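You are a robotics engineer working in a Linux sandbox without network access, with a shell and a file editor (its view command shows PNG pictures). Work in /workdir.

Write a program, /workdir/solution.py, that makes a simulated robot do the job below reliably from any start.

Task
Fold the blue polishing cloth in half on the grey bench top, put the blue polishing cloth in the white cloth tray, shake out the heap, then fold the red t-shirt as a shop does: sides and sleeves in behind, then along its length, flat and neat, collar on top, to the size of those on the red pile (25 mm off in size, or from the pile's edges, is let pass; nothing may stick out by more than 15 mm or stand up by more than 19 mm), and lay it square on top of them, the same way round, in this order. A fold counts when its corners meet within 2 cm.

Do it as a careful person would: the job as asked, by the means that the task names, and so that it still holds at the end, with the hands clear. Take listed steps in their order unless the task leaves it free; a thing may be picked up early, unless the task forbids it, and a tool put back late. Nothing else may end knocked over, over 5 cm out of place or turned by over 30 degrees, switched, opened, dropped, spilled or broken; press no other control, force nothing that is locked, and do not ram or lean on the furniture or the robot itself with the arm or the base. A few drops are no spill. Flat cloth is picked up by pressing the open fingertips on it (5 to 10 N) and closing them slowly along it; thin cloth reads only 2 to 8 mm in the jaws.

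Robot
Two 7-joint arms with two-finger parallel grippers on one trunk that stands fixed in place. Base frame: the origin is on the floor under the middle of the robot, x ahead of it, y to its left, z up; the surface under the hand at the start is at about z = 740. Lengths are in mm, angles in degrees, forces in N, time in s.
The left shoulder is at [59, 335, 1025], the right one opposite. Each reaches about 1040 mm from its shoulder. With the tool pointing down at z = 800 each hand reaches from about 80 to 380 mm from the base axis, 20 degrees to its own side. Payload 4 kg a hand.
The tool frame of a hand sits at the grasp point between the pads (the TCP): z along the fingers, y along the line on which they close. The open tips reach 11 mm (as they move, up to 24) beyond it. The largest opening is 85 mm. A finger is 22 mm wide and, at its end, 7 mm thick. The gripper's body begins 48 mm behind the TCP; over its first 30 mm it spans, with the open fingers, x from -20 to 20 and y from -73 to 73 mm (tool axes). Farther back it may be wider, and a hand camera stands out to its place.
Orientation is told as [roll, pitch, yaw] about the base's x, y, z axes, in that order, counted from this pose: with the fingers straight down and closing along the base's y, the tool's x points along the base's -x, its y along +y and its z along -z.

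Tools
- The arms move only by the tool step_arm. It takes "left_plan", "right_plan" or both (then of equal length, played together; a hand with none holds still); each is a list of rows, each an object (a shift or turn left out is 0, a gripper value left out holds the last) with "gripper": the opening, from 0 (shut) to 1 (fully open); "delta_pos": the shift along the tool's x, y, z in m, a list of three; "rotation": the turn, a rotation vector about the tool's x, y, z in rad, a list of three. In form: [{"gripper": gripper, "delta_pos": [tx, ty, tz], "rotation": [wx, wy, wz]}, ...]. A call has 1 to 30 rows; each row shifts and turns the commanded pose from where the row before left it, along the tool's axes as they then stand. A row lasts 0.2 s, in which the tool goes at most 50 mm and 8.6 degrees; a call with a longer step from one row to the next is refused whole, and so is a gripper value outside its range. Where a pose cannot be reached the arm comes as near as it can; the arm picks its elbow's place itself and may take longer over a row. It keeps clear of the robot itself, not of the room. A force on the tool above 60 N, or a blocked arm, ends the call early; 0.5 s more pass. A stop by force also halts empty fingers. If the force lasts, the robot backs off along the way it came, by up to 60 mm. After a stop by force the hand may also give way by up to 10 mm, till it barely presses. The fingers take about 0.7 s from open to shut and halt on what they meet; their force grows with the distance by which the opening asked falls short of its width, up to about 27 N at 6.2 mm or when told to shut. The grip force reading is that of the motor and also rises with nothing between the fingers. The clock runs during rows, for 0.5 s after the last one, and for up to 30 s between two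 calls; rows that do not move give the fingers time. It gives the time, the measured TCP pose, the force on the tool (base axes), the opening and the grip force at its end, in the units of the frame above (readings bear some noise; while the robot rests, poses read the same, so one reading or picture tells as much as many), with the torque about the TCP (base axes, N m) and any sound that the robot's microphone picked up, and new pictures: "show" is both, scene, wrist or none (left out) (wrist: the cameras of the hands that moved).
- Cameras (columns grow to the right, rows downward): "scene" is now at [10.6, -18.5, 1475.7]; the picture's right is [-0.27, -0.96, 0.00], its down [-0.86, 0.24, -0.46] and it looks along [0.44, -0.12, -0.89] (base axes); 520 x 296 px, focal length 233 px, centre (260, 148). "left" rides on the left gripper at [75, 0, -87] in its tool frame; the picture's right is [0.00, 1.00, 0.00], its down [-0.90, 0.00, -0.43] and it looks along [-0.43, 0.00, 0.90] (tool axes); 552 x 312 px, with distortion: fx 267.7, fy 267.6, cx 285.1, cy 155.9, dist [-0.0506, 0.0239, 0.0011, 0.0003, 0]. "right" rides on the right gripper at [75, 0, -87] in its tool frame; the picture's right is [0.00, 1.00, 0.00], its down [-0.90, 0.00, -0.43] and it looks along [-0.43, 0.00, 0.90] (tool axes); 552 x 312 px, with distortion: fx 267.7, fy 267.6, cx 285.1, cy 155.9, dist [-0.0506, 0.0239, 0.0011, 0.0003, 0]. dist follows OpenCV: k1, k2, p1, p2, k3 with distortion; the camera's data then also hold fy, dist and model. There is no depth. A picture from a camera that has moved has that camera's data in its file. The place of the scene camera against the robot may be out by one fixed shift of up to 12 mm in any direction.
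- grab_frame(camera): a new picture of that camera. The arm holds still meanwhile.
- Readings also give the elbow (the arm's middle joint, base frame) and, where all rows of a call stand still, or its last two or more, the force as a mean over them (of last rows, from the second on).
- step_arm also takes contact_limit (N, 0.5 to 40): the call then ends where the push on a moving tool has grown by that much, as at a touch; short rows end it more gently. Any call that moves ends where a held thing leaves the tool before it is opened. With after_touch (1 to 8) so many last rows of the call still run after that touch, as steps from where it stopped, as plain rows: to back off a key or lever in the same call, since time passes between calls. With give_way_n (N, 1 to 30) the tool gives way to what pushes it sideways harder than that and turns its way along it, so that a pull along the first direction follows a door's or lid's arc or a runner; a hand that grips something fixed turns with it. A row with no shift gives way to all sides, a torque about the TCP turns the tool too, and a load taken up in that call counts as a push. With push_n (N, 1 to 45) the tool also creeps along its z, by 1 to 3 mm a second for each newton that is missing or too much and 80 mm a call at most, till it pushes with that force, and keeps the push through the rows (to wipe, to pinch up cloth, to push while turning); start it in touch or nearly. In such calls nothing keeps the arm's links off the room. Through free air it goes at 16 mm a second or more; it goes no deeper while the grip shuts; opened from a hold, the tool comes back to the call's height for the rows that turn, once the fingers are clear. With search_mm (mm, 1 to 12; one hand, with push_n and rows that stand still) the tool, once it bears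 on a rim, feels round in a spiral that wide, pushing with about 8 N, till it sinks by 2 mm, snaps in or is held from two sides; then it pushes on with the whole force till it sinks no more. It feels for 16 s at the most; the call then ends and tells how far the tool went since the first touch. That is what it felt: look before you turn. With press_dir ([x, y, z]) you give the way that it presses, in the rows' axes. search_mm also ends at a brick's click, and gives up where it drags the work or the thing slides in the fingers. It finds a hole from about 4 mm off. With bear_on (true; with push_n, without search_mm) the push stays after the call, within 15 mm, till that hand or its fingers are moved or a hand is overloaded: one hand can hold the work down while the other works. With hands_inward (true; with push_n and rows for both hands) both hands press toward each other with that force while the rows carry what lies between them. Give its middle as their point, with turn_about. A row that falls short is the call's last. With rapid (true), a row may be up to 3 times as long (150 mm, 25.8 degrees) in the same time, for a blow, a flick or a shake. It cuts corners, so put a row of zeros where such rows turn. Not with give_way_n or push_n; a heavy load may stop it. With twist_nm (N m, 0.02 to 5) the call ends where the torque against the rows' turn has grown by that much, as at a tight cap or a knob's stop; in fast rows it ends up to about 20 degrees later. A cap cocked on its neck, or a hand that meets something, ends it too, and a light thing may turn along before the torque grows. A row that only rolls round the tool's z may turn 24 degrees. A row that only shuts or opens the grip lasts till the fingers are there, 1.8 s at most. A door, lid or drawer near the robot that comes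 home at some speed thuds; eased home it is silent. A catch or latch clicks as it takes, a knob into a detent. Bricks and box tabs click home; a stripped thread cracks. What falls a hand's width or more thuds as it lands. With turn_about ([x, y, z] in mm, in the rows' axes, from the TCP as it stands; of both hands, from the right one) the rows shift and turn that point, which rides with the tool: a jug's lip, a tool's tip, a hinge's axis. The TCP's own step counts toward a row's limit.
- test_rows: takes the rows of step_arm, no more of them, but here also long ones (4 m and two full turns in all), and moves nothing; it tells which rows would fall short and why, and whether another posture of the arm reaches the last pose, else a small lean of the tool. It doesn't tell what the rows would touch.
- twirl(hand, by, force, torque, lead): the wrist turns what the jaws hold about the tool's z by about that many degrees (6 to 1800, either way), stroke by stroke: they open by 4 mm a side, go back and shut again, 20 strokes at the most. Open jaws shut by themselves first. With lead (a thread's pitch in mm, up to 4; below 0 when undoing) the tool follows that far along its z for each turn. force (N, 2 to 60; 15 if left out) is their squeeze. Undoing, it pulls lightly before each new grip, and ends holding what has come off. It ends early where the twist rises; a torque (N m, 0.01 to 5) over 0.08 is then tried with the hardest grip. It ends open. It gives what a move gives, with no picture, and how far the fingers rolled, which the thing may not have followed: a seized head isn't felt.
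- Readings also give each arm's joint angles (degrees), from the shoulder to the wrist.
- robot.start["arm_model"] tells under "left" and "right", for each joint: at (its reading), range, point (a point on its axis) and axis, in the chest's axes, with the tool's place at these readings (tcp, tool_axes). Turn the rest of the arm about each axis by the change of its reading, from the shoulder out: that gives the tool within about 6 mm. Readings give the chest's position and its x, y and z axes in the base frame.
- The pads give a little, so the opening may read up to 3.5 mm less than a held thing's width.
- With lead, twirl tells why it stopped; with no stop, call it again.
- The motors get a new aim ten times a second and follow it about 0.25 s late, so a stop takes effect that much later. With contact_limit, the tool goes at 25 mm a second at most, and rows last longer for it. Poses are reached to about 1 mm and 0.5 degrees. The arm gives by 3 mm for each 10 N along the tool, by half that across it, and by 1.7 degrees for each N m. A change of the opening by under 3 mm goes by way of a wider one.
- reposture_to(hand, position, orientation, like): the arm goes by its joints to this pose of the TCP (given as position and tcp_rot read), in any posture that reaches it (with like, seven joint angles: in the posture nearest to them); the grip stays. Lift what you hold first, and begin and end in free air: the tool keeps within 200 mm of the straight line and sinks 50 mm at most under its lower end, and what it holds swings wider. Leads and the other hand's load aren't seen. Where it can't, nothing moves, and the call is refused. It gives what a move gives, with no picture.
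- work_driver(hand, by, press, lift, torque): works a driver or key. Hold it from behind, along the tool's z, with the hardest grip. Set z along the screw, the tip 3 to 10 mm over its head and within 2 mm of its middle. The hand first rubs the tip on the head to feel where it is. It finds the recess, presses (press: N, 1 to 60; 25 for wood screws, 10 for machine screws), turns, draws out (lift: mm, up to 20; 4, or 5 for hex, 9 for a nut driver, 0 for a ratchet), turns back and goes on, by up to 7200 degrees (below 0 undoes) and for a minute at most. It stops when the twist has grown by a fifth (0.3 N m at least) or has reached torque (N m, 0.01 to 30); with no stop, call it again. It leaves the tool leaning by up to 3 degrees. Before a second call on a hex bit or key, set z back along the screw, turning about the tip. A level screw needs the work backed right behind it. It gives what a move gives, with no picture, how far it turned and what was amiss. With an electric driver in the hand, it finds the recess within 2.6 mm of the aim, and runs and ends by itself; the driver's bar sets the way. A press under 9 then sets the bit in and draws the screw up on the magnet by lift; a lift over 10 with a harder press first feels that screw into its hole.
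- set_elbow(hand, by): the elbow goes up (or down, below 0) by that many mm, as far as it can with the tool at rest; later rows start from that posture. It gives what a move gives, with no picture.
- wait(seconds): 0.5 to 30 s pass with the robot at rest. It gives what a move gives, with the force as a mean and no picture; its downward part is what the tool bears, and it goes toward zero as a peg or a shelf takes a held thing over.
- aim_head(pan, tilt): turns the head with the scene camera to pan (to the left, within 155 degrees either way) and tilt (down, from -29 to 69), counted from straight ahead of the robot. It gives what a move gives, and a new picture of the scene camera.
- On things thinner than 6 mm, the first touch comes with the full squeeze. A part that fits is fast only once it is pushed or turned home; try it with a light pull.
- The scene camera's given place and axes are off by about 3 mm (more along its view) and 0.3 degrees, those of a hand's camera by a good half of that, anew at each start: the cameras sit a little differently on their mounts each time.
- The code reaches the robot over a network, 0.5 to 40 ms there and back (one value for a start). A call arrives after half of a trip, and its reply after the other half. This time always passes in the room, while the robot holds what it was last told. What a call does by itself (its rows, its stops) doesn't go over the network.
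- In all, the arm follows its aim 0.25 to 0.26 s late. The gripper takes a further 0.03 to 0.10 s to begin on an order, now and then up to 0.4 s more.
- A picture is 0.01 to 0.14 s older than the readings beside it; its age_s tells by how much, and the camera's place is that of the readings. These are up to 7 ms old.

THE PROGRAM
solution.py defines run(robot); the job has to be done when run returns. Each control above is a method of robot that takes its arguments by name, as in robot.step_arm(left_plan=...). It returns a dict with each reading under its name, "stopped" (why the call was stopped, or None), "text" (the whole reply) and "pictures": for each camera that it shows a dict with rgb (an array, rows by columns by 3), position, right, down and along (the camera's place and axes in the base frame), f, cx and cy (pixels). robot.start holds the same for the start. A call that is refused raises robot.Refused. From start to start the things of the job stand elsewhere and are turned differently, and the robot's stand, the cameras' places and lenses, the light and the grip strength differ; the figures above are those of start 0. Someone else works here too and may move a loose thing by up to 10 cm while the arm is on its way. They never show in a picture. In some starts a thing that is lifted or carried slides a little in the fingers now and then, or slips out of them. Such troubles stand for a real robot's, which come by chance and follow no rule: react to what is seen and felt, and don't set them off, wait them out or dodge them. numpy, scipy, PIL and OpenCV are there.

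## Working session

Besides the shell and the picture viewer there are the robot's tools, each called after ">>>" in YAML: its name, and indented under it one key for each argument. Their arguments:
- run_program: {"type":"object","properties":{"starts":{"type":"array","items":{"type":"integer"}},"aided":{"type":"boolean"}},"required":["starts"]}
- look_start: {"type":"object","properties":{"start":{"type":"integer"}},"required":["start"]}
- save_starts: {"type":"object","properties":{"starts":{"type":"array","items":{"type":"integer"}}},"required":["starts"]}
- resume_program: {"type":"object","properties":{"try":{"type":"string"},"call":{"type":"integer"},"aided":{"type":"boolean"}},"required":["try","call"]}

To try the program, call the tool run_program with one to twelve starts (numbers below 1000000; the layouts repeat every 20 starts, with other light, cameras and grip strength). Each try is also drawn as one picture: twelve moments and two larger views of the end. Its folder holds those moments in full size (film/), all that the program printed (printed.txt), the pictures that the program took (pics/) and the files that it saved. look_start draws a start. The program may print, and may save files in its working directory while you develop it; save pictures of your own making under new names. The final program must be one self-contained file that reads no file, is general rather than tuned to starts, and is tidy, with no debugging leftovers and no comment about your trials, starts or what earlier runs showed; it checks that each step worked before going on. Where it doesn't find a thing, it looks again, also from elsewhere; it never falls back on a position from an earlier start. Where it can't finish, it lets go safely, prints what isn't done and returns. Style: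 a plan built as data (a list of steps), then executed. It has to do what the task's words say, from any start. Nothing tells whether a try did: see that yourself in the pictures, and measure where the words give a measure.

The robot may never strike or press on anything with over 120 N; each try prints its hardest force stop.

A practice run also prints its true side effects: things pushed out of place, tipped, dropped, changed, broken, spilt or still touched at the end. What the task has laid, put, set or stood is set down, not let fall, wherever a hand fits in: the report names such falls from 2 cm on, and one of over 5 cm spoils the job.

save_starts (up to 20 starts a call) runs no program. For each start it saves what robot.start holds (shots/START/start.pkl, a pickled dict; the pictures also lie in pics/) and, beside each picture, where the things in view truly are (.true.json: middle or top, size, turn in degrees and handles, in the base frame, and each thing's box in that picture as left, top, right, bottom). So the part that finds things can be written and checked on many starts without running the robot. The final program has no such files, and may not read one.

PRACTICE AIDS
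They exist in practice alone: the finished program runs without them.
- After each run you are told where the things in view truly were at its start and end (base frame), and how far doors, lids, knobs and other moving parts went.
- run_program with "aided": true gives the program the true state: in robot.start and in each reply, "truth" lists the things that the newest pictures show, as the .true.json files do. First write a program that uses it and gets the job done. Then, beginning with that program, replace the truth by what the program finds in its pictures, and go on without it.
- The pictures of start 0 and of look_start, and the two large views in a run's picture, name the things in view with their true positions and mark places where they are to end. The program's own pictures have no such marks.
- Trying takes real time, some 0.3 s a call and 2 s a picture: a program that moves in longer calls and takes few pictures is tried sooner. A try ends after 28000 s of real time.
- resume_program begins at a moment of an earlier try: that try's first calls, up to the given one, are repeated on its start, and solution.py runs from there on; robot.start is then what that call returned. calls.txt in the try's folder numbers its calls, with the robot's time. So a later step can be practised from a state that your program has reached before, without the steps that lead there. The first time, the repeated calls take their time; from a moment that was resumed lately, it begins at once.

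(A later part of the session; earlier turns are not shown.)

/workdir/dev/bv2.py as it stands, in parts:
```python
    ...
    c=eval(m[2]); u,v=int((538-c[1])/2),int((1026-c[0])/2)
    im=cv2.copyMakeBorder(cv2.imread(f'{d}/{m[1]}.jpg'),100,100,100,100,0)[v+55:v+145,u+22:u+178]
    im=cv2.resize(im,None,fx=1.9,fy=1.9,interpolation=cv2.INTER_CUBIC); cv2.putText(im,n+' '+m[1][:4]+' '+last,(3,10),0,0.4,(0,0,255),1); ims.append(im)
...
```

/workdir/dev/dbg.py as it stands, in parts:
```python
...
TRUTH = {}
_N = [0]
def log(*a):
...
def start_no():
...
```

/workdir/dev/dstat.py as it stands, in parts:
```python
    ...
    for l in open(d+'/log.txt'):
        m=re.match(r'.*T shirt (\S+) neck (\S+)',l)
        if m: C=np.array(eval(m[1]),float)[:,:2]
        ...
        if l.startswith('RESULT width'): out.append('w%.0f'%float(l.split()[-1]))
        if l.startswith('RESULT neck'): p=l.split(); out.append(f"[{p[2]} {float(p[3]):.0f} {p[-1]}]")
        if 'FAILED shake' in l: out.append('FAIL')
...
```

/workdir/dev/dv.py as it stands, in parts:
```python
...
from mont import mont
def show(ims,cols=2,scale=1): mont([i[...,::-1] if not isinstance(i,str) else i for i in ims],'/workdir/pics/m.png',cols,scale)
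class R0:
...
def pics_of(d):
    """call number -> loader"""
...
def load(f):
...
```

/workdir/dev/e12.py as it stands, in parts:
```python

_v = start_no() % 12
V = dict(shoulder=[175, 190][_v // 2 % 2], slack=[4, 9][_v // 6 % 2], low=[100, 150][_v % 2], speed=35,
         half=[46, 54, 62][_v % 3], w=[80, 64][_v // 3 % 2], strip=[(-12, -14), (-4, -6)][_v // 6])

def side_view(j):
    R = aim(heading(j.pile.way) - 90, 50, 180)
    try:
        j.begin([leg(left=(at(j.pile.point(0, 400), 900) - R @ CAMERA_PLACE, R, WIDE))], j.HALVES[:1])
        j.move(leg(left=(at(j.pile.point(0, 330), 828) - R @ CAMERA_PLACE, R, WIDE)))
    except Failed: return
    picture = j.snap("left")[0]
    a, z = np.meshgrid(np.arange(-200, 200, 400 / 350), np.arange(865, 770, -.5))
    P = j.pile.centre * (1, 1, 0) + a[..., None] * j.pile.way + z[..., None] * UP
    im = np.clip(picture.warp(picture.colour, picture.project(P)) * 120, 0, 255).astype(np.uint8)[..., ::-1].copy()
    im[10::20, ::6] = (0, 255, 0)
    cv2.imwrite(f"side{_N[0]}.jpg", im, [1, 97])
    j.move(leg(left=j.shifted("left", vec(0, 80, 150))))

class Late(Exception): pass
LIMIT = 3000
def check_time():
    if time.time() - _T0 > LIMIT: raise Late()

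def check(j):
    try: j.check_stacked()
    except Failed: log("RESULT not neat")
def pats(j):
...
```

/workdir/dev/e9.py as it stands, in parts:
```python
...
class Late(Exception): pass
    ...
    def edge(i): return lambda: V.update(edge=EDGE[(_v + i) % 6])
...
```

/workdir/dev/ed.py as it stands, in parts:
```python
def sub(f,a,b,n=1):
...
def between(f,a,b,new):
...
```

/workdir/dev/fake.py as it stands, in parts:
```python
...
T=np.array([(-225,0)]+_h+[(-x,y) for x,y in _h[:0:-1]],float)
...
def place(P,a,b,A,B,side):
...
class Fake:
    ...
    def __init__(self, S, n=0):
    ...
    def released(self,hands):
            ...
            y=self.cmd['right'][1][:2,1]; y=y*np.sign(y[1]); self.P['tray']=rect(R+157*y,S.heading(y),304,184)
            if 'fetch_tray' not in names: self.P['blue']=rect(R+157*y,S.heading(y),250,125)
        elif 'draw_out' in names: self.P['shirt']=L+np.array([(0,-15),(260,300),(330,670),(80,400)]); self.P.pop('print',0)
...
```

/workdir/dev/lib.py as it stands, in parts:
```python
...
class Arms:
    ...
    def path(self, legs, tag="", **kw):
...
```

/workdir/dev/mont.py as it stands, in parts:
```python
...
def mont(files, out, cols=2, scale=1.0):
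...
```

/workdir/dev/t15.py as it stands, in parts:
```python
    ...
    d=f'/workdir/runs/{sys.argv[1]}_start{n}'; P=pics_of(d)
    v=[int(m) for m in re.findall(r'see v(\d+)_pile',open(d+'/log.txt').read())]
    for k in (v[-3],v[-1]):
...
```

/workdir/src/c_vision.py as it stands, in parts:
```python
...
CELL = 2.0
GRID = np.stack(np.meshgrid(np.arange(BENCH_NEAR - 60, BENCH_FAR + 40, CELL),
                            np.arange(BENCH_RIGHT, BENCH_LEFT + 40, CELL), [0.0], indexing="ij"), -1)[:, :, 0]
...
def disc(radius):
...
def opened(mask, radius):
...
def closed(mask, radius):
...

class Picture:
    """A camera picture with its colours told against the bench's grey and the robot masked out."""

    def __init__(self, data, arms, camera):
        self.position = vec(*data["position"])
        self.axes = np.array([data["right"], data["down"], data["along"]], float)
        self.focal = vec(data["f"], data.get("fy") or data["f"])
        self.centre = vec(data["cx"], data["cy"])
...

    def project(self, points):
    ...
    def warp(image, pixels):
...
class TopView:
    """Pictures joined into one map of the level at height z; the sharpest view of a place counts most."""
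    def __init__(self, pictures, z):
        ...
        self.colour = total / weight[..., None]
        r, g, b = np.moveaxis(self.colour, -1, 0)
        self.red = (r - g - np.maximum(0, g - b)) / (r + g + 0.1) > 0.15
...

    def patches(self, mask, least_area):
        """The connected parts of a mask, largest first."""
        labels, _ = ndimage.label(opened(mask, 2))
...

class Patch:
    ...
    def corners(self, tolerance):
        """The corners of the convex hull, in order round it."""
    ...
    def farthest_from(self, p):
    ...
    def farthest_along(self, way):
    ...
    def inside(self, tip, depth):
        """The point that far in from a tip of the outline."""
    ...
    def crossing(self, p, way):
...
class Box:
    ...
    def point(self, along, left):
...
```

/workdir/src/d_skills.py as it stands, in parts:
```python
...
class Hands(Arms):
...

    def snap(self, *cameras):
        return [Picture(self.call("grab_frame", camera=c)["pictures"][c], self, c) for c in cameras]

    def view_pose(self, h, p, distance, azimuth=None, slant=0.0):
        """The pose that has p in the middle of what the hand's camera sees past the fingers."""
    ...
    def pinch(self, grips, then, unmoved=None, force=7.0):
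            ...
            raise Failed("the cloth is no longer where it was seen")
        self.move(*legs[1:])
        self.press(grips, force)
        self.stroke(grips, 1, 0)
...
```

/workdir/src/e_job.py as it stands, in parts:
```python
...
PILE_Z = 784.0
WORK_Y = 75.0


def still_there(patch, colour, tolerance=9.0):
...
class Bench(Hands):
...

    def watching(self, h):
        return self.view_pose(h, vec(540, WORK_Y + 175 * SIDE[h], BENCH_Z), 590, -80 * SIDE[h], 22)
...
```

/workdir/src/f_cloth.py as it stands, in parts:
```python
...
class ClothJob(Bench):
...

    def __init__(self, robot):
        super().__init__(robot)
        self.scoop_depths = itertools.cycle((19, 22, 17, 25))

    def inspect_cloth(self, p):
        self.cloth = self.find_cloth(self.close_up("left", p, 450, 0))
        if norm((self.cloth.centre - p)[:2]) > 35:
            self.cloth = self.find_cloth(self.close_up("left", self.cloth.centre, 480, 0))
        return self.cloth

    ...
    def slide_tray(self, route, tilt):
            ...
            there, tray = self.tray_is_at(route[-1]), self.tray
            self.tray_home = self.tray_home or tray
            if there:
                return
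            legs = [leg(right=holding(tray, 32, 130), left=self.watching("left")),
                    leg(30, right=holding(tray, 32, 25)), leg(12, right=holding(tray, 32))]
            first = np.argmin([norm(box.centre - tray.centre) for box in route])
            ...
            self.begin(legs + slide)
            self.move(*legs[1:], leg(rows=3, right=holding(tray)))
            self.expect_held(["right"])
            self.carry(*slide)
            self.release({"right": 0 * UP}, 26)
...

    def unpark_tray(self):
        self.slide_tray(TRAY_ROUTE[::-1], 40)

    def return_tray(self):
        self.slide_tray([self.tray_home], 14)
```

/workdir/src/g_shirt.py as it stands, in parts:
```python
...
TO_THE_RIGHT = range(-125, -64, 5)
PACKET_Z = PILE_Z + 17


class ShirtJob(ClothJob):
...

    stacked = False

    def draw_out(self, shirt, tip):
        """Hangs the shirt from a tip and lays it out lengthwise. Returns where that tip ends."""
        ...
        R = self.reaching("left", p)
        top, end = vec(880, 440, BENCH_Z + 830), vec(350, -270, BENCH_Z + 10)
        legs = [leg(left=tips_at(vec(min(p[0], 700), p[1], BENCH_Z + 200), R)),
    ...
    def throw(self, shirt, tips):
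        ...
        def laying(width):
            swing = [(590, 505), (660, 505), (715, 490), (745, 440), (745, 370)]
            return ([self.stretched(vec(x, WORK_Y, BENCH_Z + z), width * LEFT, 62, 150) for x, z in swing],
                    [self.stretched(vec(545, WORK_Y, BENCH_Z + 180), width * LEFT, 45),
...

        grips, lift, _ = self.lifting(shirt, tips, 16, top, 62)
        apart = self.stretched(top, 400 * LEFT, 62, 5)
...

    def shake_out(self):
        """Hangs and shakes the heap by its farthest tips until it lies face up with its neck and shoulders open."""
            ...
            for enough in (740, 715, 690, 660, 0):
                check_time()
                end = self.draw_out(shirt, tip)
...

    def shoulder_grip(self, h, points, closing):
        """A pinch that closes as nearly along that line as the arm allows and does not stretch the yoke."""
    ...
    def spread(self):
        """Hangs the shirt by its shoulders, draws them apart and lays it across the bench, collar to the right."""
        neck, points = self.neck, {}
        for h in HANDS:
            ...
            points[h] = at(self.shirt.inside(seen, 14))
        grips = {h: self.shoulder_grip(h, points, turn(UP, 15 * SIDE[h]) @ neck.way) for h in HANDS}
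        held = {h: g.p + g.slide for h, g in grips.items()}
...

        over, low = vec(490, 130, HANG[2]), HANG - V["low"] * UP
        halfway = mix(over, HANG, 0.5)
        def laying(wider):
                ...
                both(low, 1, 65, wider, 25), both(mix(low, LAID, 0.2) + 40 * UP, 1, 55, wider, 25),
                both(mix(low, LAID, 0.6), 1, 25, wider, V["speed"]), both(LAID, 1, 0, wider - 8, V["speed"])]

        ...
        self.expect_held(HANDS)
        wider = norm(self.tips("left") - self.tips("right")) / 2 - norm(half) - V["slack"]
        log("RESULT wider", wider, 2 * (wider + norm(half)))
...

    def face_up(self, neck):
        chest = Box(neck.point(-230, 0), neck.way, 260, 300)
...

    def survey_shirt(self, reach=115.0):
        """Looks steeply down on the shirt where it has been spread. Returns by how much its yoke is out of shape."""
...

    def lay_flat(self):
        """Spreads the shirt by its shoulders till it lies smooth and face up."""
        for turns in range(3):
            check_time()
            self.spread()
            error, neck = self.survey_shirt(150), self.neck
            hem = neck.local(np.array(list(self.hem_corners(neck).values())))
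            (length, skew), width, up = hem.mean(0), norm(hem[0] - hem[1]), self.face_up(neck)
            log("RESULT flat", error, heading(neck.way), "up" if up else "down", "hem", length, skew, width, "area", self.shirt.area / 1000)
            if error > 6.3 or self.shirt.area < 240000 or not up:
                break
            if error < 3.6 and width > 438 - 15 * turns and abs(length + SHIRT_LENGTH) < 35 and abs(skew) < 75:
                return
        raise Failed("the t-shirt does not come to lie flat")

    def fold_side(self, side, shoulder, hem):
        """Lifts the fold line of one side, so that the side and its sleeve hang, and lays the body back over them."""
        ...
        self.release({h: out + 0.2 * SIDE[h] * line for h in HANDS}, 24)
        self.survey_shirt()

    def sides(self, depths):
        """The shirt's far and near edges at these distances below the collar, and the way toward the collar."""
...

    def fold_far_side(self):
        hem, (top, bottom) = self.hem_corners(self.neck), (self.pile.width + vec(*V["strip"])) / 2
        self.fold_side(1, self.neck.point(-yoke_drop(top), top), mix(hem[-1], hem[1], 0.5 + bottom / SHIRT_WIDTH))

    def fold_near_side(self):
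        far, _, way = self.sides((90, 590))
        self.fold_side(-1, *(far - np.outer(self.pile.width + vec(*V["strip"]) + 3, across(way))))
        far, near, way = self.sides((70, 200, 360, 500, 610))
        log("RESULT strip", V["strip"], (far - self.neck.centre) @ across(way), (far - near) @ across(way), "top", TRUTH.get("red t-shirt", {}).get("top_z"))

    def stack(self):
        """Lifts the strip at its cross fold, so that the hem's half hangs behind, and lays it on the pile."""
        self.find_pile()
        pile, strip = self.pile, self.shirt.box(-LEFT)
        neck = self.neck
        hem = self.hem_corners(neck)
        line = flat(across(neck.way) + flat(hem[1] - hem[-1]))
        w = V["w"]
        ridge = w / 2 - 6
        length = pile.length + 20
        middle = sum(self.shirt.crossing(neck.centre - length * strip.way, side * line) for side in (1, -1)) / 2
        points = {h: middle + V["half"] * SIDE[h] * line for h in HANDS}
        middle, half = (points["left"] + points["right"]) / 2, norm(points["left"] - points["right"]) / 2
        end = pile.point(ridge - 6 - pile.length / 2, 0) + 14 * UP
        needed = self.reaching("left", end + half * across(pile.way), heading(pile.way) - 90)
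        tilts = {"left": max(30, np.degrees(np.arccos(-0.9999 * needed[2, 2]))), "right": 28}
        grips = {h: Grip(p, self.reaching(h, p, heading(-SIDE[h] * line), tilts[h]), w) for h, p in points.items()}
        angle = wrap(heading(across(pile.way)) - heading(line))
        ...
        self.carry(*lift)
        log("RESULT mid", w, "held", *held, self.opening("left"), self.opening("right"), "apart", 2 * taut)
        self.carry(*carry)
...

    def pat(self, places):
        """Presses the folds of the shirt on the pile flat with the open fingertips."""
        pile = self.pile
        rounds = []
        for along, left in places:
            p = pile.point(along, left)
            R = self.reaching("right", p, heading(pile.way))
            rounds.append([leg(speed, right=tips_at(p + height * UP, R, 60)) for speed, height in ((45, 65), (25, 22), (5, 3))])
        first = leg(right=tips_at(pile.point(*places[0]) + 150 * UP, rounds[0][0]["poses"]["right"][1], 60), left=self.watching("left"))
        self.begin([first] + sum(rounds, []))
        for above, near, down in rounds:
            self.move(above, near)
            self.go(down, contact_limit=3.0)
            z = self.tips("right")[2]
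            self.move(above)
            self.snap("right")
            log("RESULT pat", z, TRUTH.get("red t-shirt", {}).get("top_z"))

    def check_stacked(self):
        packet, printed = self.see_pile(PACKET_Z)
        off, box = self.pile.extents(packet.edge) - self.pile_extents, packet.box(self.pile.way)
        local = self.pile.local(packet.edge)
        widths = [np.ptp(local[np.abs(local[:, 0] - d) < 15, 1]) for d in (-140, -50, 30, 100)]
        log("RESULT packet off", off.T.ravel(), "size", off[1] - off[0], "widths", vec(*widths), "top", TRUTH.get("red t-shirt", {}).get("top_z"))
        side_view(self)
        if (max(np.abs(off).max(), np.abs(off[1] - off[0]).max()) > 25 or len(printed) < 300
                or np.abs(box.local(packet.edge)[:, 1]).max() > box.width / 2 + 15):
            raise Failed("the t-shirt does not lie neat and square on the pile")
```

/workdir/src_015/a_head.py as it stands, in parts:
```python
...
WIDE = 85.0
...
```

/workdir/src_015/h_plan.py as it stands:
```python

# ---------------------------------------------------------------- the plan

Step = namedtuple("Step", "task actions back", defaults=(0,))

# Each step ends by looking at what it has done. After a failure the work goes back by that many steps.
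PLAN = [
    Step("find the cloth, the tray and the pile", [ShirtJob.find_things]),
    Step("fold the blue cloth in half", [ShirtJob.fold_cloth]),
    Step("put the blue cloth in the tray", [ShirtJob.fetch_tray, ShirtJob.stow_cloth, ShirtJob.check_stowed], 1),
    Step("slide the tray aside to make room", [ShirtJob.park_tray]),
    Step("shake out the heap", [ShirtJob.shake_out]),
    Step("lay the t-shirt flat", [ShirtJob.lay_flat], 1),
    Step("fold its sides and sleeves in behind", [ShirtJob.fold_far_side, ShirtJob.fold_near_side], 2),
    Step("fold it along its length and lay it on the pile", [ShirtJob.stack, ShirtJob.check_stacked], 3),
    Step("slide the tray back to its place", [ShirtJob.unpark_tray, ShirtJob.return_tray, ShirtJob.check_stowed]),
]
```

```bash
cd /workdir/dev && cat > t16.py <<'E'
from dv import *
import re
def patch_of(f):
    c=cv2.imread(f)[::-1,::-1,::-1]/140.; r,g,b=np.moveaxis(c,-1,0)
    red=((r-g-np.maximum(0,g-b))/(r+g+.1)>.15)&(GRID[...,1]>-340)
    v=TopView([],744); return v.patches(red,12000)[0],v
def sleeve(p,v):
    parts=v.patches(opened(p.mask,40)&~cv2.dilate(opened(p.mask,90).astype(np.uint8),disc(10)).astype(bool),500)
    parts=[q for q in parts if q.centre[0]>420]
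    if not parts: return p.farthest_along(AHEAD)
    t=parts[0].farthest_from(p.centre); return p.edge[np.argmin(np.linalg.norm(p.edge-t,axis=1))]
ims=[]
for d in sorted(glob.glob('/workdir/runs/01[58]_start*')):
    for l in open(d+'/log.txt'):
        m=re.match(r'.*T shirt (\S+) neck (\S+)',l)
        if m: C=np.array(eval(m[1])+[eval(m[2])],float)
        m=re.search(r'see (v\d+_shirt)',l)
        if m: f=f'{d}/{m[1]}.jpg'
        if l.startswith('RESULT neck') and (float(l.split()[2])>4.3 or float(l.split()[5])<170):
            p,v=patch_of(f); t=sleeve(p,v); s=.46
            im=cv2.resize(cv2.imread(f)[40:400,:450],None,fx=s,fy=s,interpolation=3); px=lambda p:(int((538-p[1])/2*s),int(((1026-p[0])/2-40)*s))
            for c,k in zip(C,'hHSsN'): cv2.circle(im,px(c),1,(0,255,0),-1); cv2.putText(im,k,px(c),0,.4,(0,255,0),1)
            cv2.circle(im,px(t),4,(255,255,0),1); cv2.putText(im,f'{d[-2:]} {" ".join(l.split()[2:6:1])}',(2,10),0,.38,(0,255,255),1); ims.append(im)
mont(ims,'/workdir/pics/m.png',7)
E
python t16.py
```

```text
(no output)
```

View /workdir/pics/m.png

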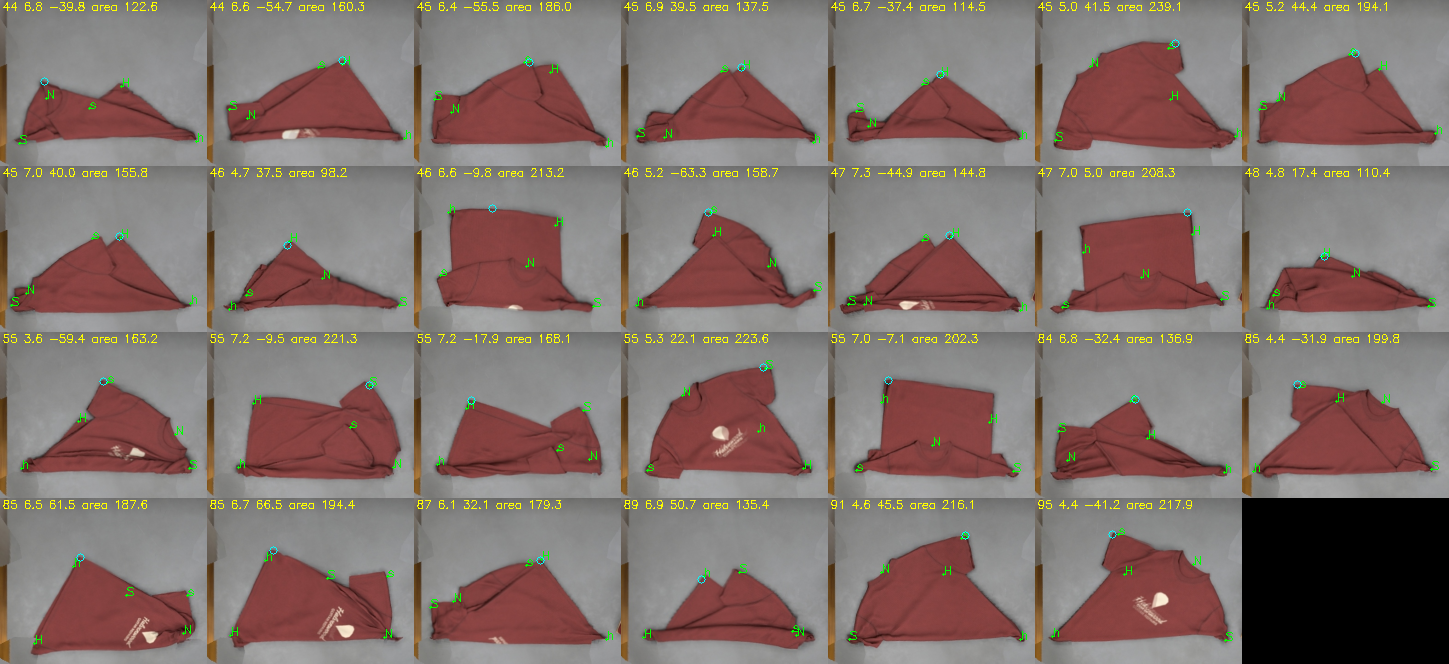

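```bash
cd /workdir/dev && cat > t17.py <<'E'
from dv import *
import re
for d in sorted(glob.glob('/workdir/runs/01[0-9]_start*')):
    if not os.path.exists(d+'/log.txt'): continue
    P=None;mid='';step=''
    for l in open(d+'/log.txt'):
        m=re.match(r'.*T shirt (\S+) neck (\S+)',l)
        if m: C=np.array(eval(m[1])+[eval(m[2])],float)
        if 'T folded' in l: p=l.split(); P=Box(vec(*eval(p[4])),toward(float(p[5])+90),372,286)
        m=re.search(r'see v(\d+)_pile',l)
        if m: k=int(m[1])
        if l.startswith('RESULT mid'): mid=l[11:].strip()
        if l.startswith('RESULT strip'): strip=re.sub(r'\.','',l[13:].split('top')[0])
        if l.startswith('RESULT packet') and P and mid:
            view=TopView([load(pics_of(d)[k])],PACKET_Z); pk=min(view.patches(closed(view.red,8),45000),key=lambda p:norm(p.centre-P.centre))
            e,neck=find_neck(pk,heading(P.way)+np.arange(-10,11,5),100); L=P.local(C)
            print(d[14:],mid,'| neck',L[4].round(),'hem',L[:2].mean(0).round(),round(np.ptp(L[:2,1])),'| seen',round(e,1),P.local(neck.centre).round(),round(heading(neck.way)-heading(P.way)),P.extents(pk.edge).T.ravel().round()); mid=''
E
python t17.py
```

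```text
012_start11 80 34 held 4.9 7.6 | neck [134. -27.] hem [ 68. -34.] 317 | seen 3.5 [176.  -3.] 2 [-199.  170. -188.  160.]
012_start12 64 20 held 6.4 6.3 | neck [184. -10.] hem [126.  -5.] 223 | seen 3.2 [202. -13.] -1 [-177.  197. -181.  175.]
012_start15 80 34 held 7.5 7.8 | neck [176. -13.] hem [101.  -0.] 297 | seen 2.4 [198.  -6.] 1 [-175.  194. -176.  185.]
012_start16 64 20 held 8.1 6.7 | neck [183.  11.] hem [114.  -4.] 251 | seen 3.7 [197.  10.] 2 [-179.  192. -182.  176.]
012_start18 64 34 held 7.0 8.3 | neck [137. -33.] hem [ 65. -15.] 289 | seen 3.6 [179. -10.] 4 [-171.  178. -182.  177.]
012_start8 64 20 held 7.4 8.0 | neck [141. -22.] hem [ 79. -16.] 263 | seen 3.4 [177.  -3.] 1 [-173.  171. -179.  181.]
012_start9 80 20 held 8.5 8.8 | neck [146.  -7.] hem [76.  9.] 215 | seen 3.7 [177.   0.] 1 [-189.  173. -182.  179.]
015_start48 80 65 3 held 7.9 8.7 7.2 7.4 apart 138.0 | neck [173.   3.] hem [117.   0.] 163 | seen 2.6 [195.  12.] 3 [-177.  193. -149.  145.]
015_start49 80 45 3 held 8.1 7.7 7.0 7.5 apart 178.0 | neck [167.  -0.] hem [119.  11.] 144 | seen 1.6 [189.  -2.] -1 [-177.  189. -152.  166.]
015_start49 64 20 3 held 7.6 7.7 6.2 6.7 apart 226.0 | neck [169.  -6.] hem [127.  -4.] 264 | seen 2.4 [189.  -2.] -1 [-183.  188. -180.  172.]
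015_start52 80 55 6 held 6.2 7.8 6.2 7.8 apart 155.0 | neck [148. -18.] hem [123.  -3.] 125 | seen 3.5 [172.  -2.] 3 [-191.  167. -162.  144.]
015_start52 64 20 3 held 8.1 8.5 6.9 7.3 apart 232.0 | neck [161.  -1.] hem [124. -18.] 269 | seen 2.2 [176.   1.] 0 [-183.  174. -177.  170.]
015_start53 64 20 3 held 7.9 8.3 7.2 7.6 apart 225.0 | neck [163.  -7.] hem [101. -41.] 261 | seen 2.1 [180.  -9.] -1 [-184.  180. -186.  167.]
015_start53 80 65 3 held 8.2 8.2 7.2 8.2 apart 151.0 | neck [165.  -1.] hem [120.  17.] 164 | seen 2.1 [184.  -4.] 0 [-184.  184. -153.  156.]
015_start55 80 45 3 held 8.7 8.2 7.4 7.4 apart 183.0 | neck [161.  -5.] hem [117.  15.] 184 | seen 2.0 [180.  -1.] 2 [-187.  179. -154.  168.]
018_start86 80 held 8.2 7.6 7.4 6.7 apart 130.0 | neck [156. -14.] hem [105.  21.] 89 | seen 2.1 [176.  -9.] 4 [-187.  176. -153.  135.]
018_start87 64 held 5.9 7.3 4.8 6.7 apart 98.0 | neck [136.  13.] hem [115.  16.] 96 | seen 5.2 [176.  11.] 4 [-186.  180. -133.  140.]
018_start88 64 held 7.0 6.0 6.0 4.4 apart 114.0 | neck [154.  -7.] hem [110. -26.] 133 | seen 2.4 [176.   4.] 0 [-183.  175. -139.  137.]
018_start92 80 held 6.7 9.6 6.2 9.6 apart 130.0 | neck [171. -11.] hem [127. -27.] 122 | seen 3.5 [184. -14.] -1 [-182.  180. -148.  148.]
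018_start94 64 held 4.4 6.9 4.0 6.6 apart 114.0 | neck [158. -46.] hem [130.   9.] 151 | seen 4.3 [177. -39.] -7 [-185.  181. -166.  147.]
018_start95 64 held 8.6 8.6 7.2 7.1 apart 130.0 | neck [150.   1.] hem [130.  34.] 130 | seen 3.2 [176.  11.] 1 [-182.  174. -147.  152.]
```

```bash
cd /workdir && for n in 84 85 86 87 88 89 90 91 92 93 94 95; do echo "$n $(stat -c %y runs/018_start$n/log.txt | cut -c12-19) $(stat -c %y runs/018_start$n/film.png | cut -c12-19) $(grep '^\[' runs/018_start$n/log.txt | tail -1 | cut -c1-22) | $(grep -A1 -E 'STEP (shake|lay_flat|fold_far|stack|pats|unpark)' runs/018_start$n/log.txt | grep -o '^\[[^]]*' | awk '{printf "%s/%s ",$2,$3}')"; done
```

```text
84 21:56:08 00:00:00 [238 3019s t=565.8] ov | 123s/t=127.0 1666s/t=369.0 2587s/t=499.5 
85 21:58:27 00:00:00 [254 3151s t=627.8] ov | 145s/t=160.2 
86 21:39:27 00:00:00 [225 2016s t=516.8] cl | 134s/t=146.9 565s/t=236.4 885s/t=286.9 1254s/t=334.0 1635s/t=415.2 1964s/t=475.8 
87 22:12:18 00:00:00 [364 3980s t=854.3] cl | 139s/t=138.5 2997s/t=590.9 3302s/t=650.6 3523s/t=697.8 3714s/t=764.9 3909s/t=813.6 
88 21:49:28 00:00:00 [258 2608s t=584.7] cl | 130s/t=134.8 843s/t=257.3 1435s/t=352.1 1787s/t=401.2 2181s/t=481.7 2534s/t=542.6 
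89 21:58:53 00:00:00 [259 3180s t=645.5] ov | 139s/t=151.1 2271s/t=488.3 3179s/t=644.8 
90 21:56:19 00:00:00 [244 3078s t=586.7] ov | 163s/t=148.5 
91 21:59:08 00:00:00 [249 3246s t=631.4] ov | 156s/t=152.8 
92 21:49:23 00:00:00 [241 2662s t=572.5] cl | 161s/t=151.8 613s/t=244.2 1502s/t=344.3 1836s/t=390.7 2225s/t=467.6 2601s/t=525.4 
93 21:55:51 00:00:00 [636 3053s t=1331.8] c | 
94 21:38:37 00:00:00 [229 2016s t=512.2] cl | 152s/t=147.6 602s/t=238.7 906s/t=284.8 1243s/t=332.0 1618s/t=409.2 1954s/t=459.6 
95 22:10:46 00:00:00 [354 3945s t=840.8] cl | 156s/t=149.1 2800s/t=563.3 3114s/t=613.3 3407s/t=660.5 3677s/t=744.0 3894s/t=800.7 
```

```bash
cd /workdir && cp -r src src_018 && python - <<'E'
import sys; sys.path.insert(0,'dev')
from ed import *
D,E_,F,G,H,C='src/d_skills.py','src/e_job.py','src/f_cloth.py','src/g_shirt.py','src/h_plan.py','src/c_vision.py'
sub(C,'''class Picture:''','''def reddish(colour):
    r, g, b = np.moveaxis(colour, -1, 0)
    return (r - g - np.maximum(0, g - b)) / (r + g + 0.1) > 0.15


def bluish(colour):
    r, _, b = np.moveaxis(colour, -1, 0)
    return (b - r) / (b + r + 0.1) > 0.17


class Picture:''')
between(C,'        r, g, b = np.moveaxis(self.colour','\n    def patches','''        self.red, self.blue, self.light = reddish(self.colour), bluish(self.colour), self.colour.min(-1)
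''')
sub(C,'''    def __init__(self, data, arms, camera):
        self.position = vec(*data["position"])
        self.axes = np.array([data["right"], data["down"], data["along"]], float)
''','''    def __init__(self, data, arms, camera, shift=(0, 0, 0)):
        self.axes = np.array([data["right"], data["down"], data["along"]], float)
        self.position = vec(*data["position"]) + vec(*shift) @ self.axes
''')
between(D,'    def snap(','    def view_pose','''    def __init__(self, robot):
        super().__init__(robot)
        self.camera_shift = {camera: np.zeros(3) for camera in HANDS + ("scene",)}

    def snap(self, *cameras):
        return [Picture(self.call("grab_frame", camera=c)["pictures"][c], self, c, self.camera_shift[c])
                for c in cameras]

''')
sub(D,'''        self.move(*legs[1:])
        self.press''','''        self.move(legs[1])
        for h in grips:
            self.pose[h] = (self.position(h), *self.pose[h][1:])
        self.move(legs[2])
        self.press''')
sub(F,'''    def inspect_cloth(''','''    def true_up_camera(self):
        """Looks at the cloth with the left camera turned either way round: half the difference is its error."""
        seen, p = [], at((min(self.cloth.centre[0], 600), self.cloth.centre[1]))
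        for azimuth in (-90, 90):
            pictures = self.close_up("left", p, 460, azimuth)
            seen.append(self.find_cloth(pictures))
        shift = pictures[0].axes @ (seen[0].centre - seen[1].centre) / 2
        log("RESULT camera", *shift[:2], *((seen[0].centre + seen[1].centre)[:2] / 2), seen[0].area / seen[1].area * 100)
        if norm(shift) < 7 and abs(seen[0].area / seen[1].area - 1) < 0.02:
            self.camera_shift["left"] += shift

    def inspect_cloth(''')
sub(F,'(19, 22, 17, 25)','(17.5, 20, 16, 22)')
sub(F,'''            self.tray_home = self.tray_home or tray
            if there''','''            if there''')
sub(F,'''            self.move(*legs[1:], leg(rows=3, right=holding(tray)))
            self.expect_held(["right"])
''','''            self.move(legs[1])
            if self.go(legs[2], contact_limit=10.0) and not self.arrived(legs[2]["poses"], 8):
                raise Failed("the tray is no longer where it was seen")
            self.carry(leg(rows=3, right=holding(tray)))
            self.tray_home = self.tray_home or tray
''')
sub(F,'leg(30, right=holding(tray, 32, 25)), leg(12, right=holding(tray, 32))]','leg(30, right=holding(tray, 32, 25)), leg(5, right=holding(tray, 32))]')
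between(F,'    def unpark_tray',None,'''    def return_tray(self):
        if self.tray_home and self.tray.centre[0] > TRAY_ROUTE[0].centre[0] + 100:
            self.slide_tray(TRAY_ROUTE[::-1], 40)
        if self.tray_home:
            self.slide_tray([self.tray_home], 14)
''')

sub(G,'''    stacked = False

    def draw_out''','''    def __init__(self, robot):
        super().__init__(robot)
        self.neck = None
        self.stacked = False

    def draw_out''')
sub(G,'vec(880, 440, BENCH_Z + 830), vec(350, -270, BENCH_Z + 10)','vec(865, 490, BENCH_Z + 830), vec(345, -240, BENCH_Z + 10)')
between(G,'            return ([self.stretched(vec(x, WORK_Y','        grips, lift, _','''            end = vec(345, WORK_Y + 20, BENCH_Z + 8)
            over_pile = 28 * UP * (self.pile.outside(end - width * LEFT) < 85)
            return ([self.stretched(vec(x, WORK_Y, BENCH_Z + z), width * LEFT, 62, 150) for x, z in swing],
                    [self.stretched(vec(545, WORK_Y + 10, BENCH_Z + 180), width * LEFT, 45),
                     self.stretched(end + over_pile, width * LEFT - over_pile, 30)])

''')
between(G,'    def shake_out','    def shoulder_grip','''    def on_seam(self, side):
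        """The point of the outline on a shoulder or the top of a sleeve, that far left of the shirt's middle line."""
        seam = self.neck.point(-yoke_drop(side), side)
        return self.shirt.edge[np.argmin(np.linalg.norm(self.shirt.edge - seam, axis=1))]

    def untangle(self, tip, spans):
        """Draws the shirt out, again and again by its lowest tip, till it spans enough. Returns its two ends."""
        for count, enough in enumerate(spans):
            self.mind_time()
            end = self.draw_out(self.shirt, tip)
            self.shirt = shirt = self.find_shirt()
            tips = max(itertools.combinations(shirt.corners(1), 2), key=lambda pair: norm(pair[0] - pair[1]))
            log("RESULT span", norm(tips[0] - tips[1]))
            if norm(tips[0] - tips[1]) > enough:
                break
            tip = shirt.farthest_from(end)
            if count == 2:
                # A shirt that hangs from hem and collar by turns has its sleeves at the sides.
                sideways = across(flat(tip - end))
                tip = shirt.edge[np.argmax(np.abs((shirt.edge - shirt.centre) @ sideways))]
        return tips

    def shake_out(self):
        """Hangs and shakes the heap by its farthest tips until it lies face up with its neck and shoulders open."""
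        if self.stacked:
            self.unstack()
        self.shirt = self.find_shirt()
        tip, spans = self.shirt.farthest_from(self.shirt.centre), ANY_DRAW
        for angle in itertools.cycle((0, 40, -40)):
            tips = self.untangle(tip, spans)
            self.throw(self.shirt, tips)
            self.shirt = shirt = self.find_shirt()
            error, self.neck = find_neck(shirt, range(-70, 71, 5))
            log("RESULT neck", error, heading(self.neck.way), "area", shirt.area / 1000, "up" if self.face_up() else "down")
            if error > min(5.2, shirt.area / 42000) or shirt.area < 160000 or not 28 < abs(heading(self.neck.way)) < 58:
                tip, spans = shirt.farthest_along(toward(angle)), ANY_DRAW
            elif self.face_up():
                return
            else:
                # Every draw turns the shirt over; after one from this sleeve it falls face up.
                tip, spans = self.on_seam(V["sleeve"]), ODD_DRAW

''')
sub(G,'PACKET_Z = PILE_Z + 17\n','''PACKET_Z = PILE_Z + 17
ANY_DRAW, ODD_DRAW = (718, 722, 710, 700, 690), (670, np.inf, 0)
''')
between(G,'        neck, points = self.neck, {}','        grips = {h: self.shoulder_grip','''        neck, points = self.neck, {h: at(self.shirt.inside(self.on_seam(190 * SIDE[h]), 14)) for h in HANDS}
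''')
sub(G,'HANG - V["low"] * UP','HANG - 125 * UP'); sub(G,'V["speed"]','35',2); sub(G,'V["slack"]','7')
between(G,'    def face_up','    def survey_shirt','''    def face_up(self):
        chest = Box(self.neck.point(-230, 0), self.neck.way, 260, 300)
        return ((self.view.light > 1.15) & self.shirt.mask & (chest.outside(GRID) < 0)).sum() * CELL ** 2 > 60

    def hem_corners(self):
        way = self.neck.way
        return {side: at(self.shirt.farthest_along(side * across(way) - way)) for side in (1, -1)}

''')
between(G,'    def lay_flat','    def fold_side','''    def lay_flat(self):
        """Spreads the shirt by its shoulders till it lies smooth and face up."""
        for _ in range(2):
            self.spread()
            error = self.survey_shirt(150)
            hem = self.neck.local(np.array(list(self.hem_corners().values())))
            (length, skew), width = hem.mean(0), norm(hem[0] - hem[1])
            log("RESULT flat", error, heading(self.neck.way), "up" if self.face_up() else "down", "hem", length, skew, width, "area", self.shirt.area / 1000)
            if error > 4.6 or self.shirt.area < 240000 or not self.face_up():
                break
            if error < 3.6 and width > SHIRT_WIDTH - 50 and abs(length + SHIRT_LENGTH) < 38 and abs(skew) < 75:
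                return
        raise Failed("the t-shirt does not come to lie flat")

''')
between(G,'    def fold_far_side','        line = flat(across(neck.way)','''    def fold_far_side(self):
        hem, half = self.hem_corners(), (self.pile.width - SPREADING) / 2
        self.fold_side(1, self.neck.point(-yoke_drop(half), half), mix(hem[-1], hem[1], 0.5 + half / SHIRT_WIDTH))

    def fold_near_side(self):
        far, _, way = self.sides((90, 590))
        self.fold_side(-1, *(far - (self.pile.width - SPREADING + 2) * across(way)))

    def check_strip(self):
        error = self.survey_shirt()
        far, near, way = self.sides((70, 200, 360, 500, 590))
        widths, middles = (far - near) @ across(way), ((far + near) / 2 - self.neck.centre) @ across(way)
        log("RESULT strip", error, middles, widths, "top", TRUTH.get("red t-shirt", {}).get("top_z"))
        if error > 4.5 or np.abs(widths - self.pile.width).max() > 30 or np.abs(middles).max() > 28:
            raise Failed("the t-shirt's sides do not lie folded in")

    def stack(self):
        """Lifts the strip at its cross fold, so that the hem's half hangs behind, and lays it on the pile."""
        self.find_pile()
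        pile, neck, strip, hem = self.pile, self.neck, self.shirt.box(-LEFT), self.hem_corners()
''')
sub(G,'''24)
        self.survey_shirt()
''','24)\n')
sub(G,'''        far, _, way = self.sides((90''','''        self.survey_shirt()
        far, _, way = self.sides((90''')
sub(G,'PACKET_Z = PILE_Z + 17\n','PACKET_Z = PILE_Z + 17\nSPREADING = 14.0  # by how much the folded strip widens when it is lifted and laid again\n')
between(G,'        w = V["w"]','        end = pile.point(','''        opening, half, length = 80, 62, pile.length + 20
        ridge = opening / 2 - 6
        middle = sum(self.shirt.crossing(neck.centre - length * strip.way, side * line) for side in (1, -1)) / 2
        points = {h: middle + half * SIDE[h] * line for h in HANDS}
''')
sub(G,'tilts[h]), w) for','tilts[h]), opening) for'); sub(G,'"RESULT mid", w, ','"RESULT mid", ')
between(G,'    def pat(',None,'''    def pat(self, places):
        """Pats the shirt on the pile with the open fingertips; places holds (along, left, opening)."""
        pile = self.pile
        R = self.reaching("right", pile.centre, heading(pile.way))

        def over(place, height, speed=48.0):
            p = pile.point(*place[:2]) + height * UP
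            return leg(speed, right=tips_at(p, self.nearest("right", p, R), place[2]))

        first = leg(left=self.watching("left"), **over(places[0], 160)["poses"])
        legs = [over(place, *step) for place in places for step in ((62,), (13, 17), (13,), (62, 25))]
        self.begin([first] + legs[1::4])
        self.move(*legs, over(places[-1], 160))

    def smooth_packet(self):
        rows = np.linspace(20 - self.pile.length / 2, self.pile.length / 2 - 45, 7)
        self.pat([(along, 88, 60) for along in rows] + [(along, 0, 30) for along in rows[-2::-1]]
                 + [(along, -88, 60) for along in rows])

    def packet_height(self):
        """How high the shirt stands above the pile, seen level from the side."""
        pile, R = self.pile, aim(heading(self.pile.way) - 90, 50, 180)
        above, level = (leg(left=(pile.point(0, left) + height * UP - R @ CAMERA_PLACE, R, WIDE))
                        for left, height in ((540, 160), (480, 44)))
        self.begin([above, level], self.HALVES[:1])
        self.move(level)
        picture = self.snap("left")[0]
        self.move(above)
        heights = np.arange(20.0, 100.0)
        plane = pile.point(np.arange(-180.0, 181.0, 2)[:, None], 0) + heights[:, None, None] * UP
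        red = reddish(picture.warp(picture.colour, picture.project(plane)))
        log_side(self, picture)
        return heights[np.argmax(red.sum(1) < 3)]

    def check_square(self):
        pile = self.pile
        packet, printed = self.see_pile(PACKET_Z)
        off, box = pile.extents(packet.edge) - self.pile_extents, packet.box(pile.way)
        error, neck = find_neck(packet, heading(pile.way) + np.arange(-10, 11, 5), 100)
        sticking_out = np.abs(box.local(packet.edge)[:, 1]).max() - box.width / 2
        log("RESULT packet off", off.T.ravel(), "size", off[1] - off[0], "out", sticking_out, "neck", error, pile.local(neck.centre), "top", TRUTH.get("red t-shirt", {}).get("top_z"))
        if (np.abs([*off, off[1] - off[0]]).max() > 24 or sticking_out > 15 or len(printed) < 300
                or error > 4.5 or abs(pile.local(neck.centre)[1]) > 25):
            raise Failed("the t-shirt does not lie neat and square on the pile")

    def check_flat(self):
        height = self.packet_height()
        log("RESULT height", PILE_Z + height)
        if height > 47:
            raise Failed("a part of the t-shirt stands up")
''')
open(H,'w').write('''

# ---------------------------------------------------------------- the plan

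# After a failure the hands let go and the work goes back by so many steps, as often as tries allows.
Step = namedtuple("Step", "task actions back tries", defaults=(0, 6))

PLAN = [
    Step("find the cloth, the tray and the pile", [ShirtJob.find_things, ShirtJob.true_up_camera], 0, 3),
    Step("fold the blue cloth in half", [ShirtJob.fold_cloth]),
    Step("put the blue cloth in the tray", [ShirtJob.fetch_tray, ShirtJob.stow_cloth, ShirtJob.check_stowed], 1),
    Step("slide the tray aside to make room", [ShirtJob.park_tray]),
    Step("shake out the heap", [ShirtJob.shake_out], 0, 12),
    Step("lay the t-shirt flat", [ShirtJob.lay_flat], 1),
    Step("fold its sides and sleeves in behind", [ShirtJob.fold_far_side, ShirtJob.fold_near_side], 2),
    Step("see that it is as wide as the pile", [ShirtJob.check_strip], 3),
    Step("fold it along its length and lay it on the pile", [ShirtJob.stack], 1),
    Step("pat it flat and see that it lies neat and square",
         [ShirtJob.smooth_packet, ShirtJob.check_square, ShirtJob.check_flat], 5, 4),
    Step("slide the tray back to its place", [ShirtJob.return_tray, ShirtJob.check_stowed], 0, 3),
]


def attempt(job, actions):
    """Runs the actions. Returns what went wrong, if anything did."""
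    try:
        for action in actions:
            log("STEP", action.__name__, _N[0])
            action(job)
    except (Failed, job.robot.Refused) as trouble:
        log("RESULT FAILED", action.__name__, trouble)
        return str(trouble) or "the robot refused a move"
    return None


def run(robot):
    job, failures, i = ShirtJob(robot), [0] * len(PLAN), 0
    while i < len(PLAN):
        step = PLAN[i]
        trouble = attempt(job, step.actions)
        if not trouble:
            i += 1
            continue
        print(f"Could not {step.task}: {trouble}.")
        attempt(job, [ShirtJob.let_go])
        failures[i] += 1
        if failures[i] >= step.tries or job.time_left() < TIME_FOR_REDOING:
            remaining = PLAN[i:] if attempt(job, [ShirtJob.return_tray]) else PLAN[i:-1] or PLAN[2:3]
            attempt(job, [ShirtJob.let_go])
            print("Not done:", "; ".join(rest.task for rest in remaining))
            return
        i -= step.back
    print("The job is done.")
''')
sub(H,' or job.time_left() < TIME_FOR_REDOING',' or job.time_left() < 150 * step.back')
sub(E_,'''    def watching(''','''    def time_left(self):
        return TIME_ALLOWED - self.last["t"]

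    def mind_time(self):
        if self.time_left() < 0:
            raise Failed("it takes too long")

    def watching(''')
sub(E_,'WORK_Y = 75.0\n','WORK_Y = 75.0\nTIME_ALLOWED = 3300.0\n')
sub(F,'check_time()','self.mind_time()')
open('dev/e13.py','w').write('''
_v = start_no() % 12
V = dict(sleeve=[300, 325][_v % 2])

def log_side(j, picture):
    a, z = np.meshgrid(np.arange(-200, 200, 400 / 350), np.arange(865, 770, -.5))
    P = j.pile.centre * (1, 1, 0) + a[..., None] * j.pile.way + z[..., None] * UP
    im = np.clip(picture.warp(picture.colour, picture.project(P)) * 120, 0, 255).astype(np.uint8)[..., ::-1].copy()
    im[10::20, ::6] = (0, 255, 0)
    cv2.imwrite(f"side{_N[0]}.jpg", im, [1, 97])

LIMIT = 3000
Bench.time_left = lambda j: 9999 if time.time() - _T0 < LIMIT else -1
def check(j):
    for f in (j.check_square, j.check_flat):
        try: f()
        except Failed as e: log("RESULT no:", e)
def more(j):
    rows = np.linspace(42 - j.pile.length / 2, j.pile.length / 2 - 25, 7)
    j.pat([(a, 98, 60) for a in rows] + [(a, 0, 70) for a in rows[-2::-1]] + [(a, -98, 60) for a in rows])
def stereo(j):
    for a, l in ((0, -70), (0, 0), (0, 70), (60, 0)):
        j.look(right=j.view_pose("right", j.pile.point(a, l), 300, heading(j.pile.way)))
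        log("stereo", _N[0])
PLAN[9] = Step("", [check, ShirtJob.smooth_packet, check, more, check, stereo])
''')
E
sed -i 's/"red t-shirt"/"red t-shirt"/' src/g_shirt.py; grep -n 'hem_corners\|face_up' src/g_shirt.py | cut -c1-90; sed -i "s/if 'fetch_tray' not in names/if 'fetch_tray' not in names/" dev/fake.py; time LINES_MAX=10 dev/dry.sh e13 96 97 98 99 100 101; grep -h 'camera\|height' /tmp/fake_start9[67]/log.txt | cut -c1-150
```

```text
110:            log("RESULT neck", error, heading(self.neck.way), "area", shirt.area / 100
113:            elif self.face_up():
171:    def face_up(self):
175:    def hem_corners(self):
191:            hem = self.neck.local(np.array(list(self.hem_corners().values())))
193:            log("RESULT flat", error, heading(self.neck.way), "up" if self.face_up() e
194:            if error > 4.6 or self.shirt.area < 240000 or not self.face_up():
229:        hem, half = self.hem_corners(), (self.pile.width - SPREADING) / 2
248:        pile, neck, strip, hem = self.pile, self.neck, self.shirt.box(-LEFT), self.hem
The job is done.
The job is done.
The job is done.
The job is done.
The job is done.
The job is done.
== 96: [228 23s t=499.9] clos repost 15
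[118] spread/carry 30 | l [688,180,1043] j[-26,42,-65,80,43,50,-51] | r [275,197,1043] j[35,16,-36,110,11,12,-144] 
    ! MISS right 5
== 97: [224 24s t=476.4] clos repost 14
[116] spread/carry 30 | l [702,275,1124] j[-43,36,-67,78,25,44,0] | r [276,290,1119] j[41,22,-38,91,27,24,-110] 
    ! MISS right 5
== 98: [278 26s t=663.9] clos repost 30
[62] stow_cloth/release 15 | l [421,317,937] j[68,7,73,131,-17,29,-73] | r [418,122,938] j[63,33,-4,90,39,51,0] 
    ! FAST 21
[159] spread/carry 30 | l [691,179,1043] j[-26,42,-65,79,43,50,-51] | r [272,197,1043] j[35,16,-36,110,13,13,-147] 
    ! MISS right 4
STEP check 202
   plan cost parts 11.8 35.6 gap 192.1 0 12 shelf (-48, 6) (-217, 9)
[205] close_up/begin 1 | l [502,467,1176] j[-64,56,-103,53,-150,-108,-115] | r [466,-600,1240] j[-55,20,-28,50,2,99,30]
   plan cost 47.3
== 99: [273 25s t=633.4] clos repost 28
[62] stow_cloth/release 15 | l [421,317,937] j[68,7,73,131,-17,29,-73] | r [418,122,938] j[68,33,3,90,34,49,4] 
    ! FAST 20
[160] spread/carry 30 | l [702,275,1124] j[-43,36,-67,78,24,44,0] | r [276,290,1119] j[41,22,-38,91,27,24,-110] 
    ! MISS right 5
== 100: [229 21s t=506.6] clos repost 17
[120] spread/carry 30 | l [689,180,1043] j[-26,42,-65,79,43,50,-51] | r [274,197,1043] j[35,16,-36,110,11,12,-145] 
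    ! MISS right 5
== 101: [245 21s t=578.3] clos repost 28
[60] stow_cloth/release 15 | l [421,317,937] j[68,7,73,131,-17,29,-73] | r [418,122,938] j[63,33,-4,90,39,51,1] 
    ! FAST 20
[126] spread/carry 30 | l [702,275,1124] j[-43,36,-67,78,25,44,0] | r [276,290,1119] j[41,22,-38,91,27,24,-110] 
    ! MISS right 5
STEP true_up_camera 13
RESULT camera 0.1 0.2 718.0 290.4 100.1
[166 17s t=354.0] packet_height/begin 21 | l [603,-118,946] F[0.0,0.0,0.0] o85.0 j[18,55,-4,59,-51,68,-78]
[167 17s t=355.1] check_flat/packet_height 3 | l [591,-177,830] F[0.0,0.0,0.0] o85.0 j[23,65,-6,59,-54,57,-71]
[169 17s t=356.2] check_flat/packet_height 3 | l [603,-118,946] F[0.0,0.0,0.0] o85.0 j[18,55,-4,59,-51,68,-78]
RESULT height 804.0
[179 18s t=401.1] packet_height/begin 21 | l [603,-118,946] F[0.0,0.0,0.0] o85.0 j[18,55,-4,59,-51,68,-77]
[180 18s t=402.2] check_flat/packet_height 3 | l [591,-177,830] F[0.0,0.0,0.0] o85.0 j[23,65,-6,59,-54,57,-71]
[182 18s t=403.3] check_flat/packet_height 3 | l [603,-118,946] F[0.0,0.0,0.0] o85.0 j[18,55,-4,59,-51,68,-77]
RESULT height 804.0
[192 19s t=448.4] packet_height/begin 21 | l [603,-118,946] F[0.0,0.0,0.0] o85.0 j[18,55,-4,59,-51,68,-77]
[193 19s t=449.5] check_flat/packet_height 3 | l [591,-177,830] F[0.0,0.0,0.0] o85.0 j[23,65,-6,59,-54,57,-71]
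[195 19s t=450.6] check_flat/packet_height 3 | l [603,-118,946] F[0.0,0.0,0.0] o85.0 j[18,55,-4,59,-51,68,-77]
RESULT height 804.0
STEP true_up_camera 13
RESULT camera 0.0 0.2 718.0 290.4 100.0
[165 17s t=336.0] packet_height/begin 22 | l [495,-164,946] F[0.0,0.0,0.0] o85.0 j[27,42,-4,87,-64,48,-70]
[166 17s t=337.1] check_flat/packet_height 3 | l [490,-223,830] F[0.0,0.0,0.0] o85.0 j[30,56,-9,84,-72,37,-59]
[168 17s t=338.2] check_flat/packet_height 3 | l [495,-164,946] F[0.0,0.0,0.0] o85.0 j[27,42,-4,87,-64,48,-70]
RESULT height 804.0
[177 18s t=382.2] packet_height/begin 22 | l [495,-164,946] F[0.0,0.0,0.0] o85.0 j[27,42,-4,87,-64,48,-70]
[178 18s t=383.3] check_flat/packet_height 3 | l [490,-223,830] F[0.0,0.0,0.0] o85.0 j[30,56,-9,84,-72,37,-59]
[180 18s t=384.4] check_flat/packet_height 3 | l [495,-164,946] F[0.0,0.0,0.0] o85.0 j[27,42,-4,87,-64,48,-70]
RESULT height 804.0
[190 20s t=429.5] packet_height/begin 22 | l [495,-164,946] F[0.0,0.0,0.0] o85.0 j[27,42,-4,87,-64,48,-70]
[191 20s t=430.6] check_flat/packet_height 3 | l [490,-223,830] F[0.0,0.0,0.0] o85.0 j[30,56,-9,84,-72,37,-59]
[193 20s t=431.7] check_flat/packet_height 3 | l [495,-164,946] F[0.0,0.0,0.0] o85.0 j[27,42,-4,87,-64,48,-70]
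RESULT height 804.0
real	1m12.927s
user	2m18.328s
sys	0m2.826s
```

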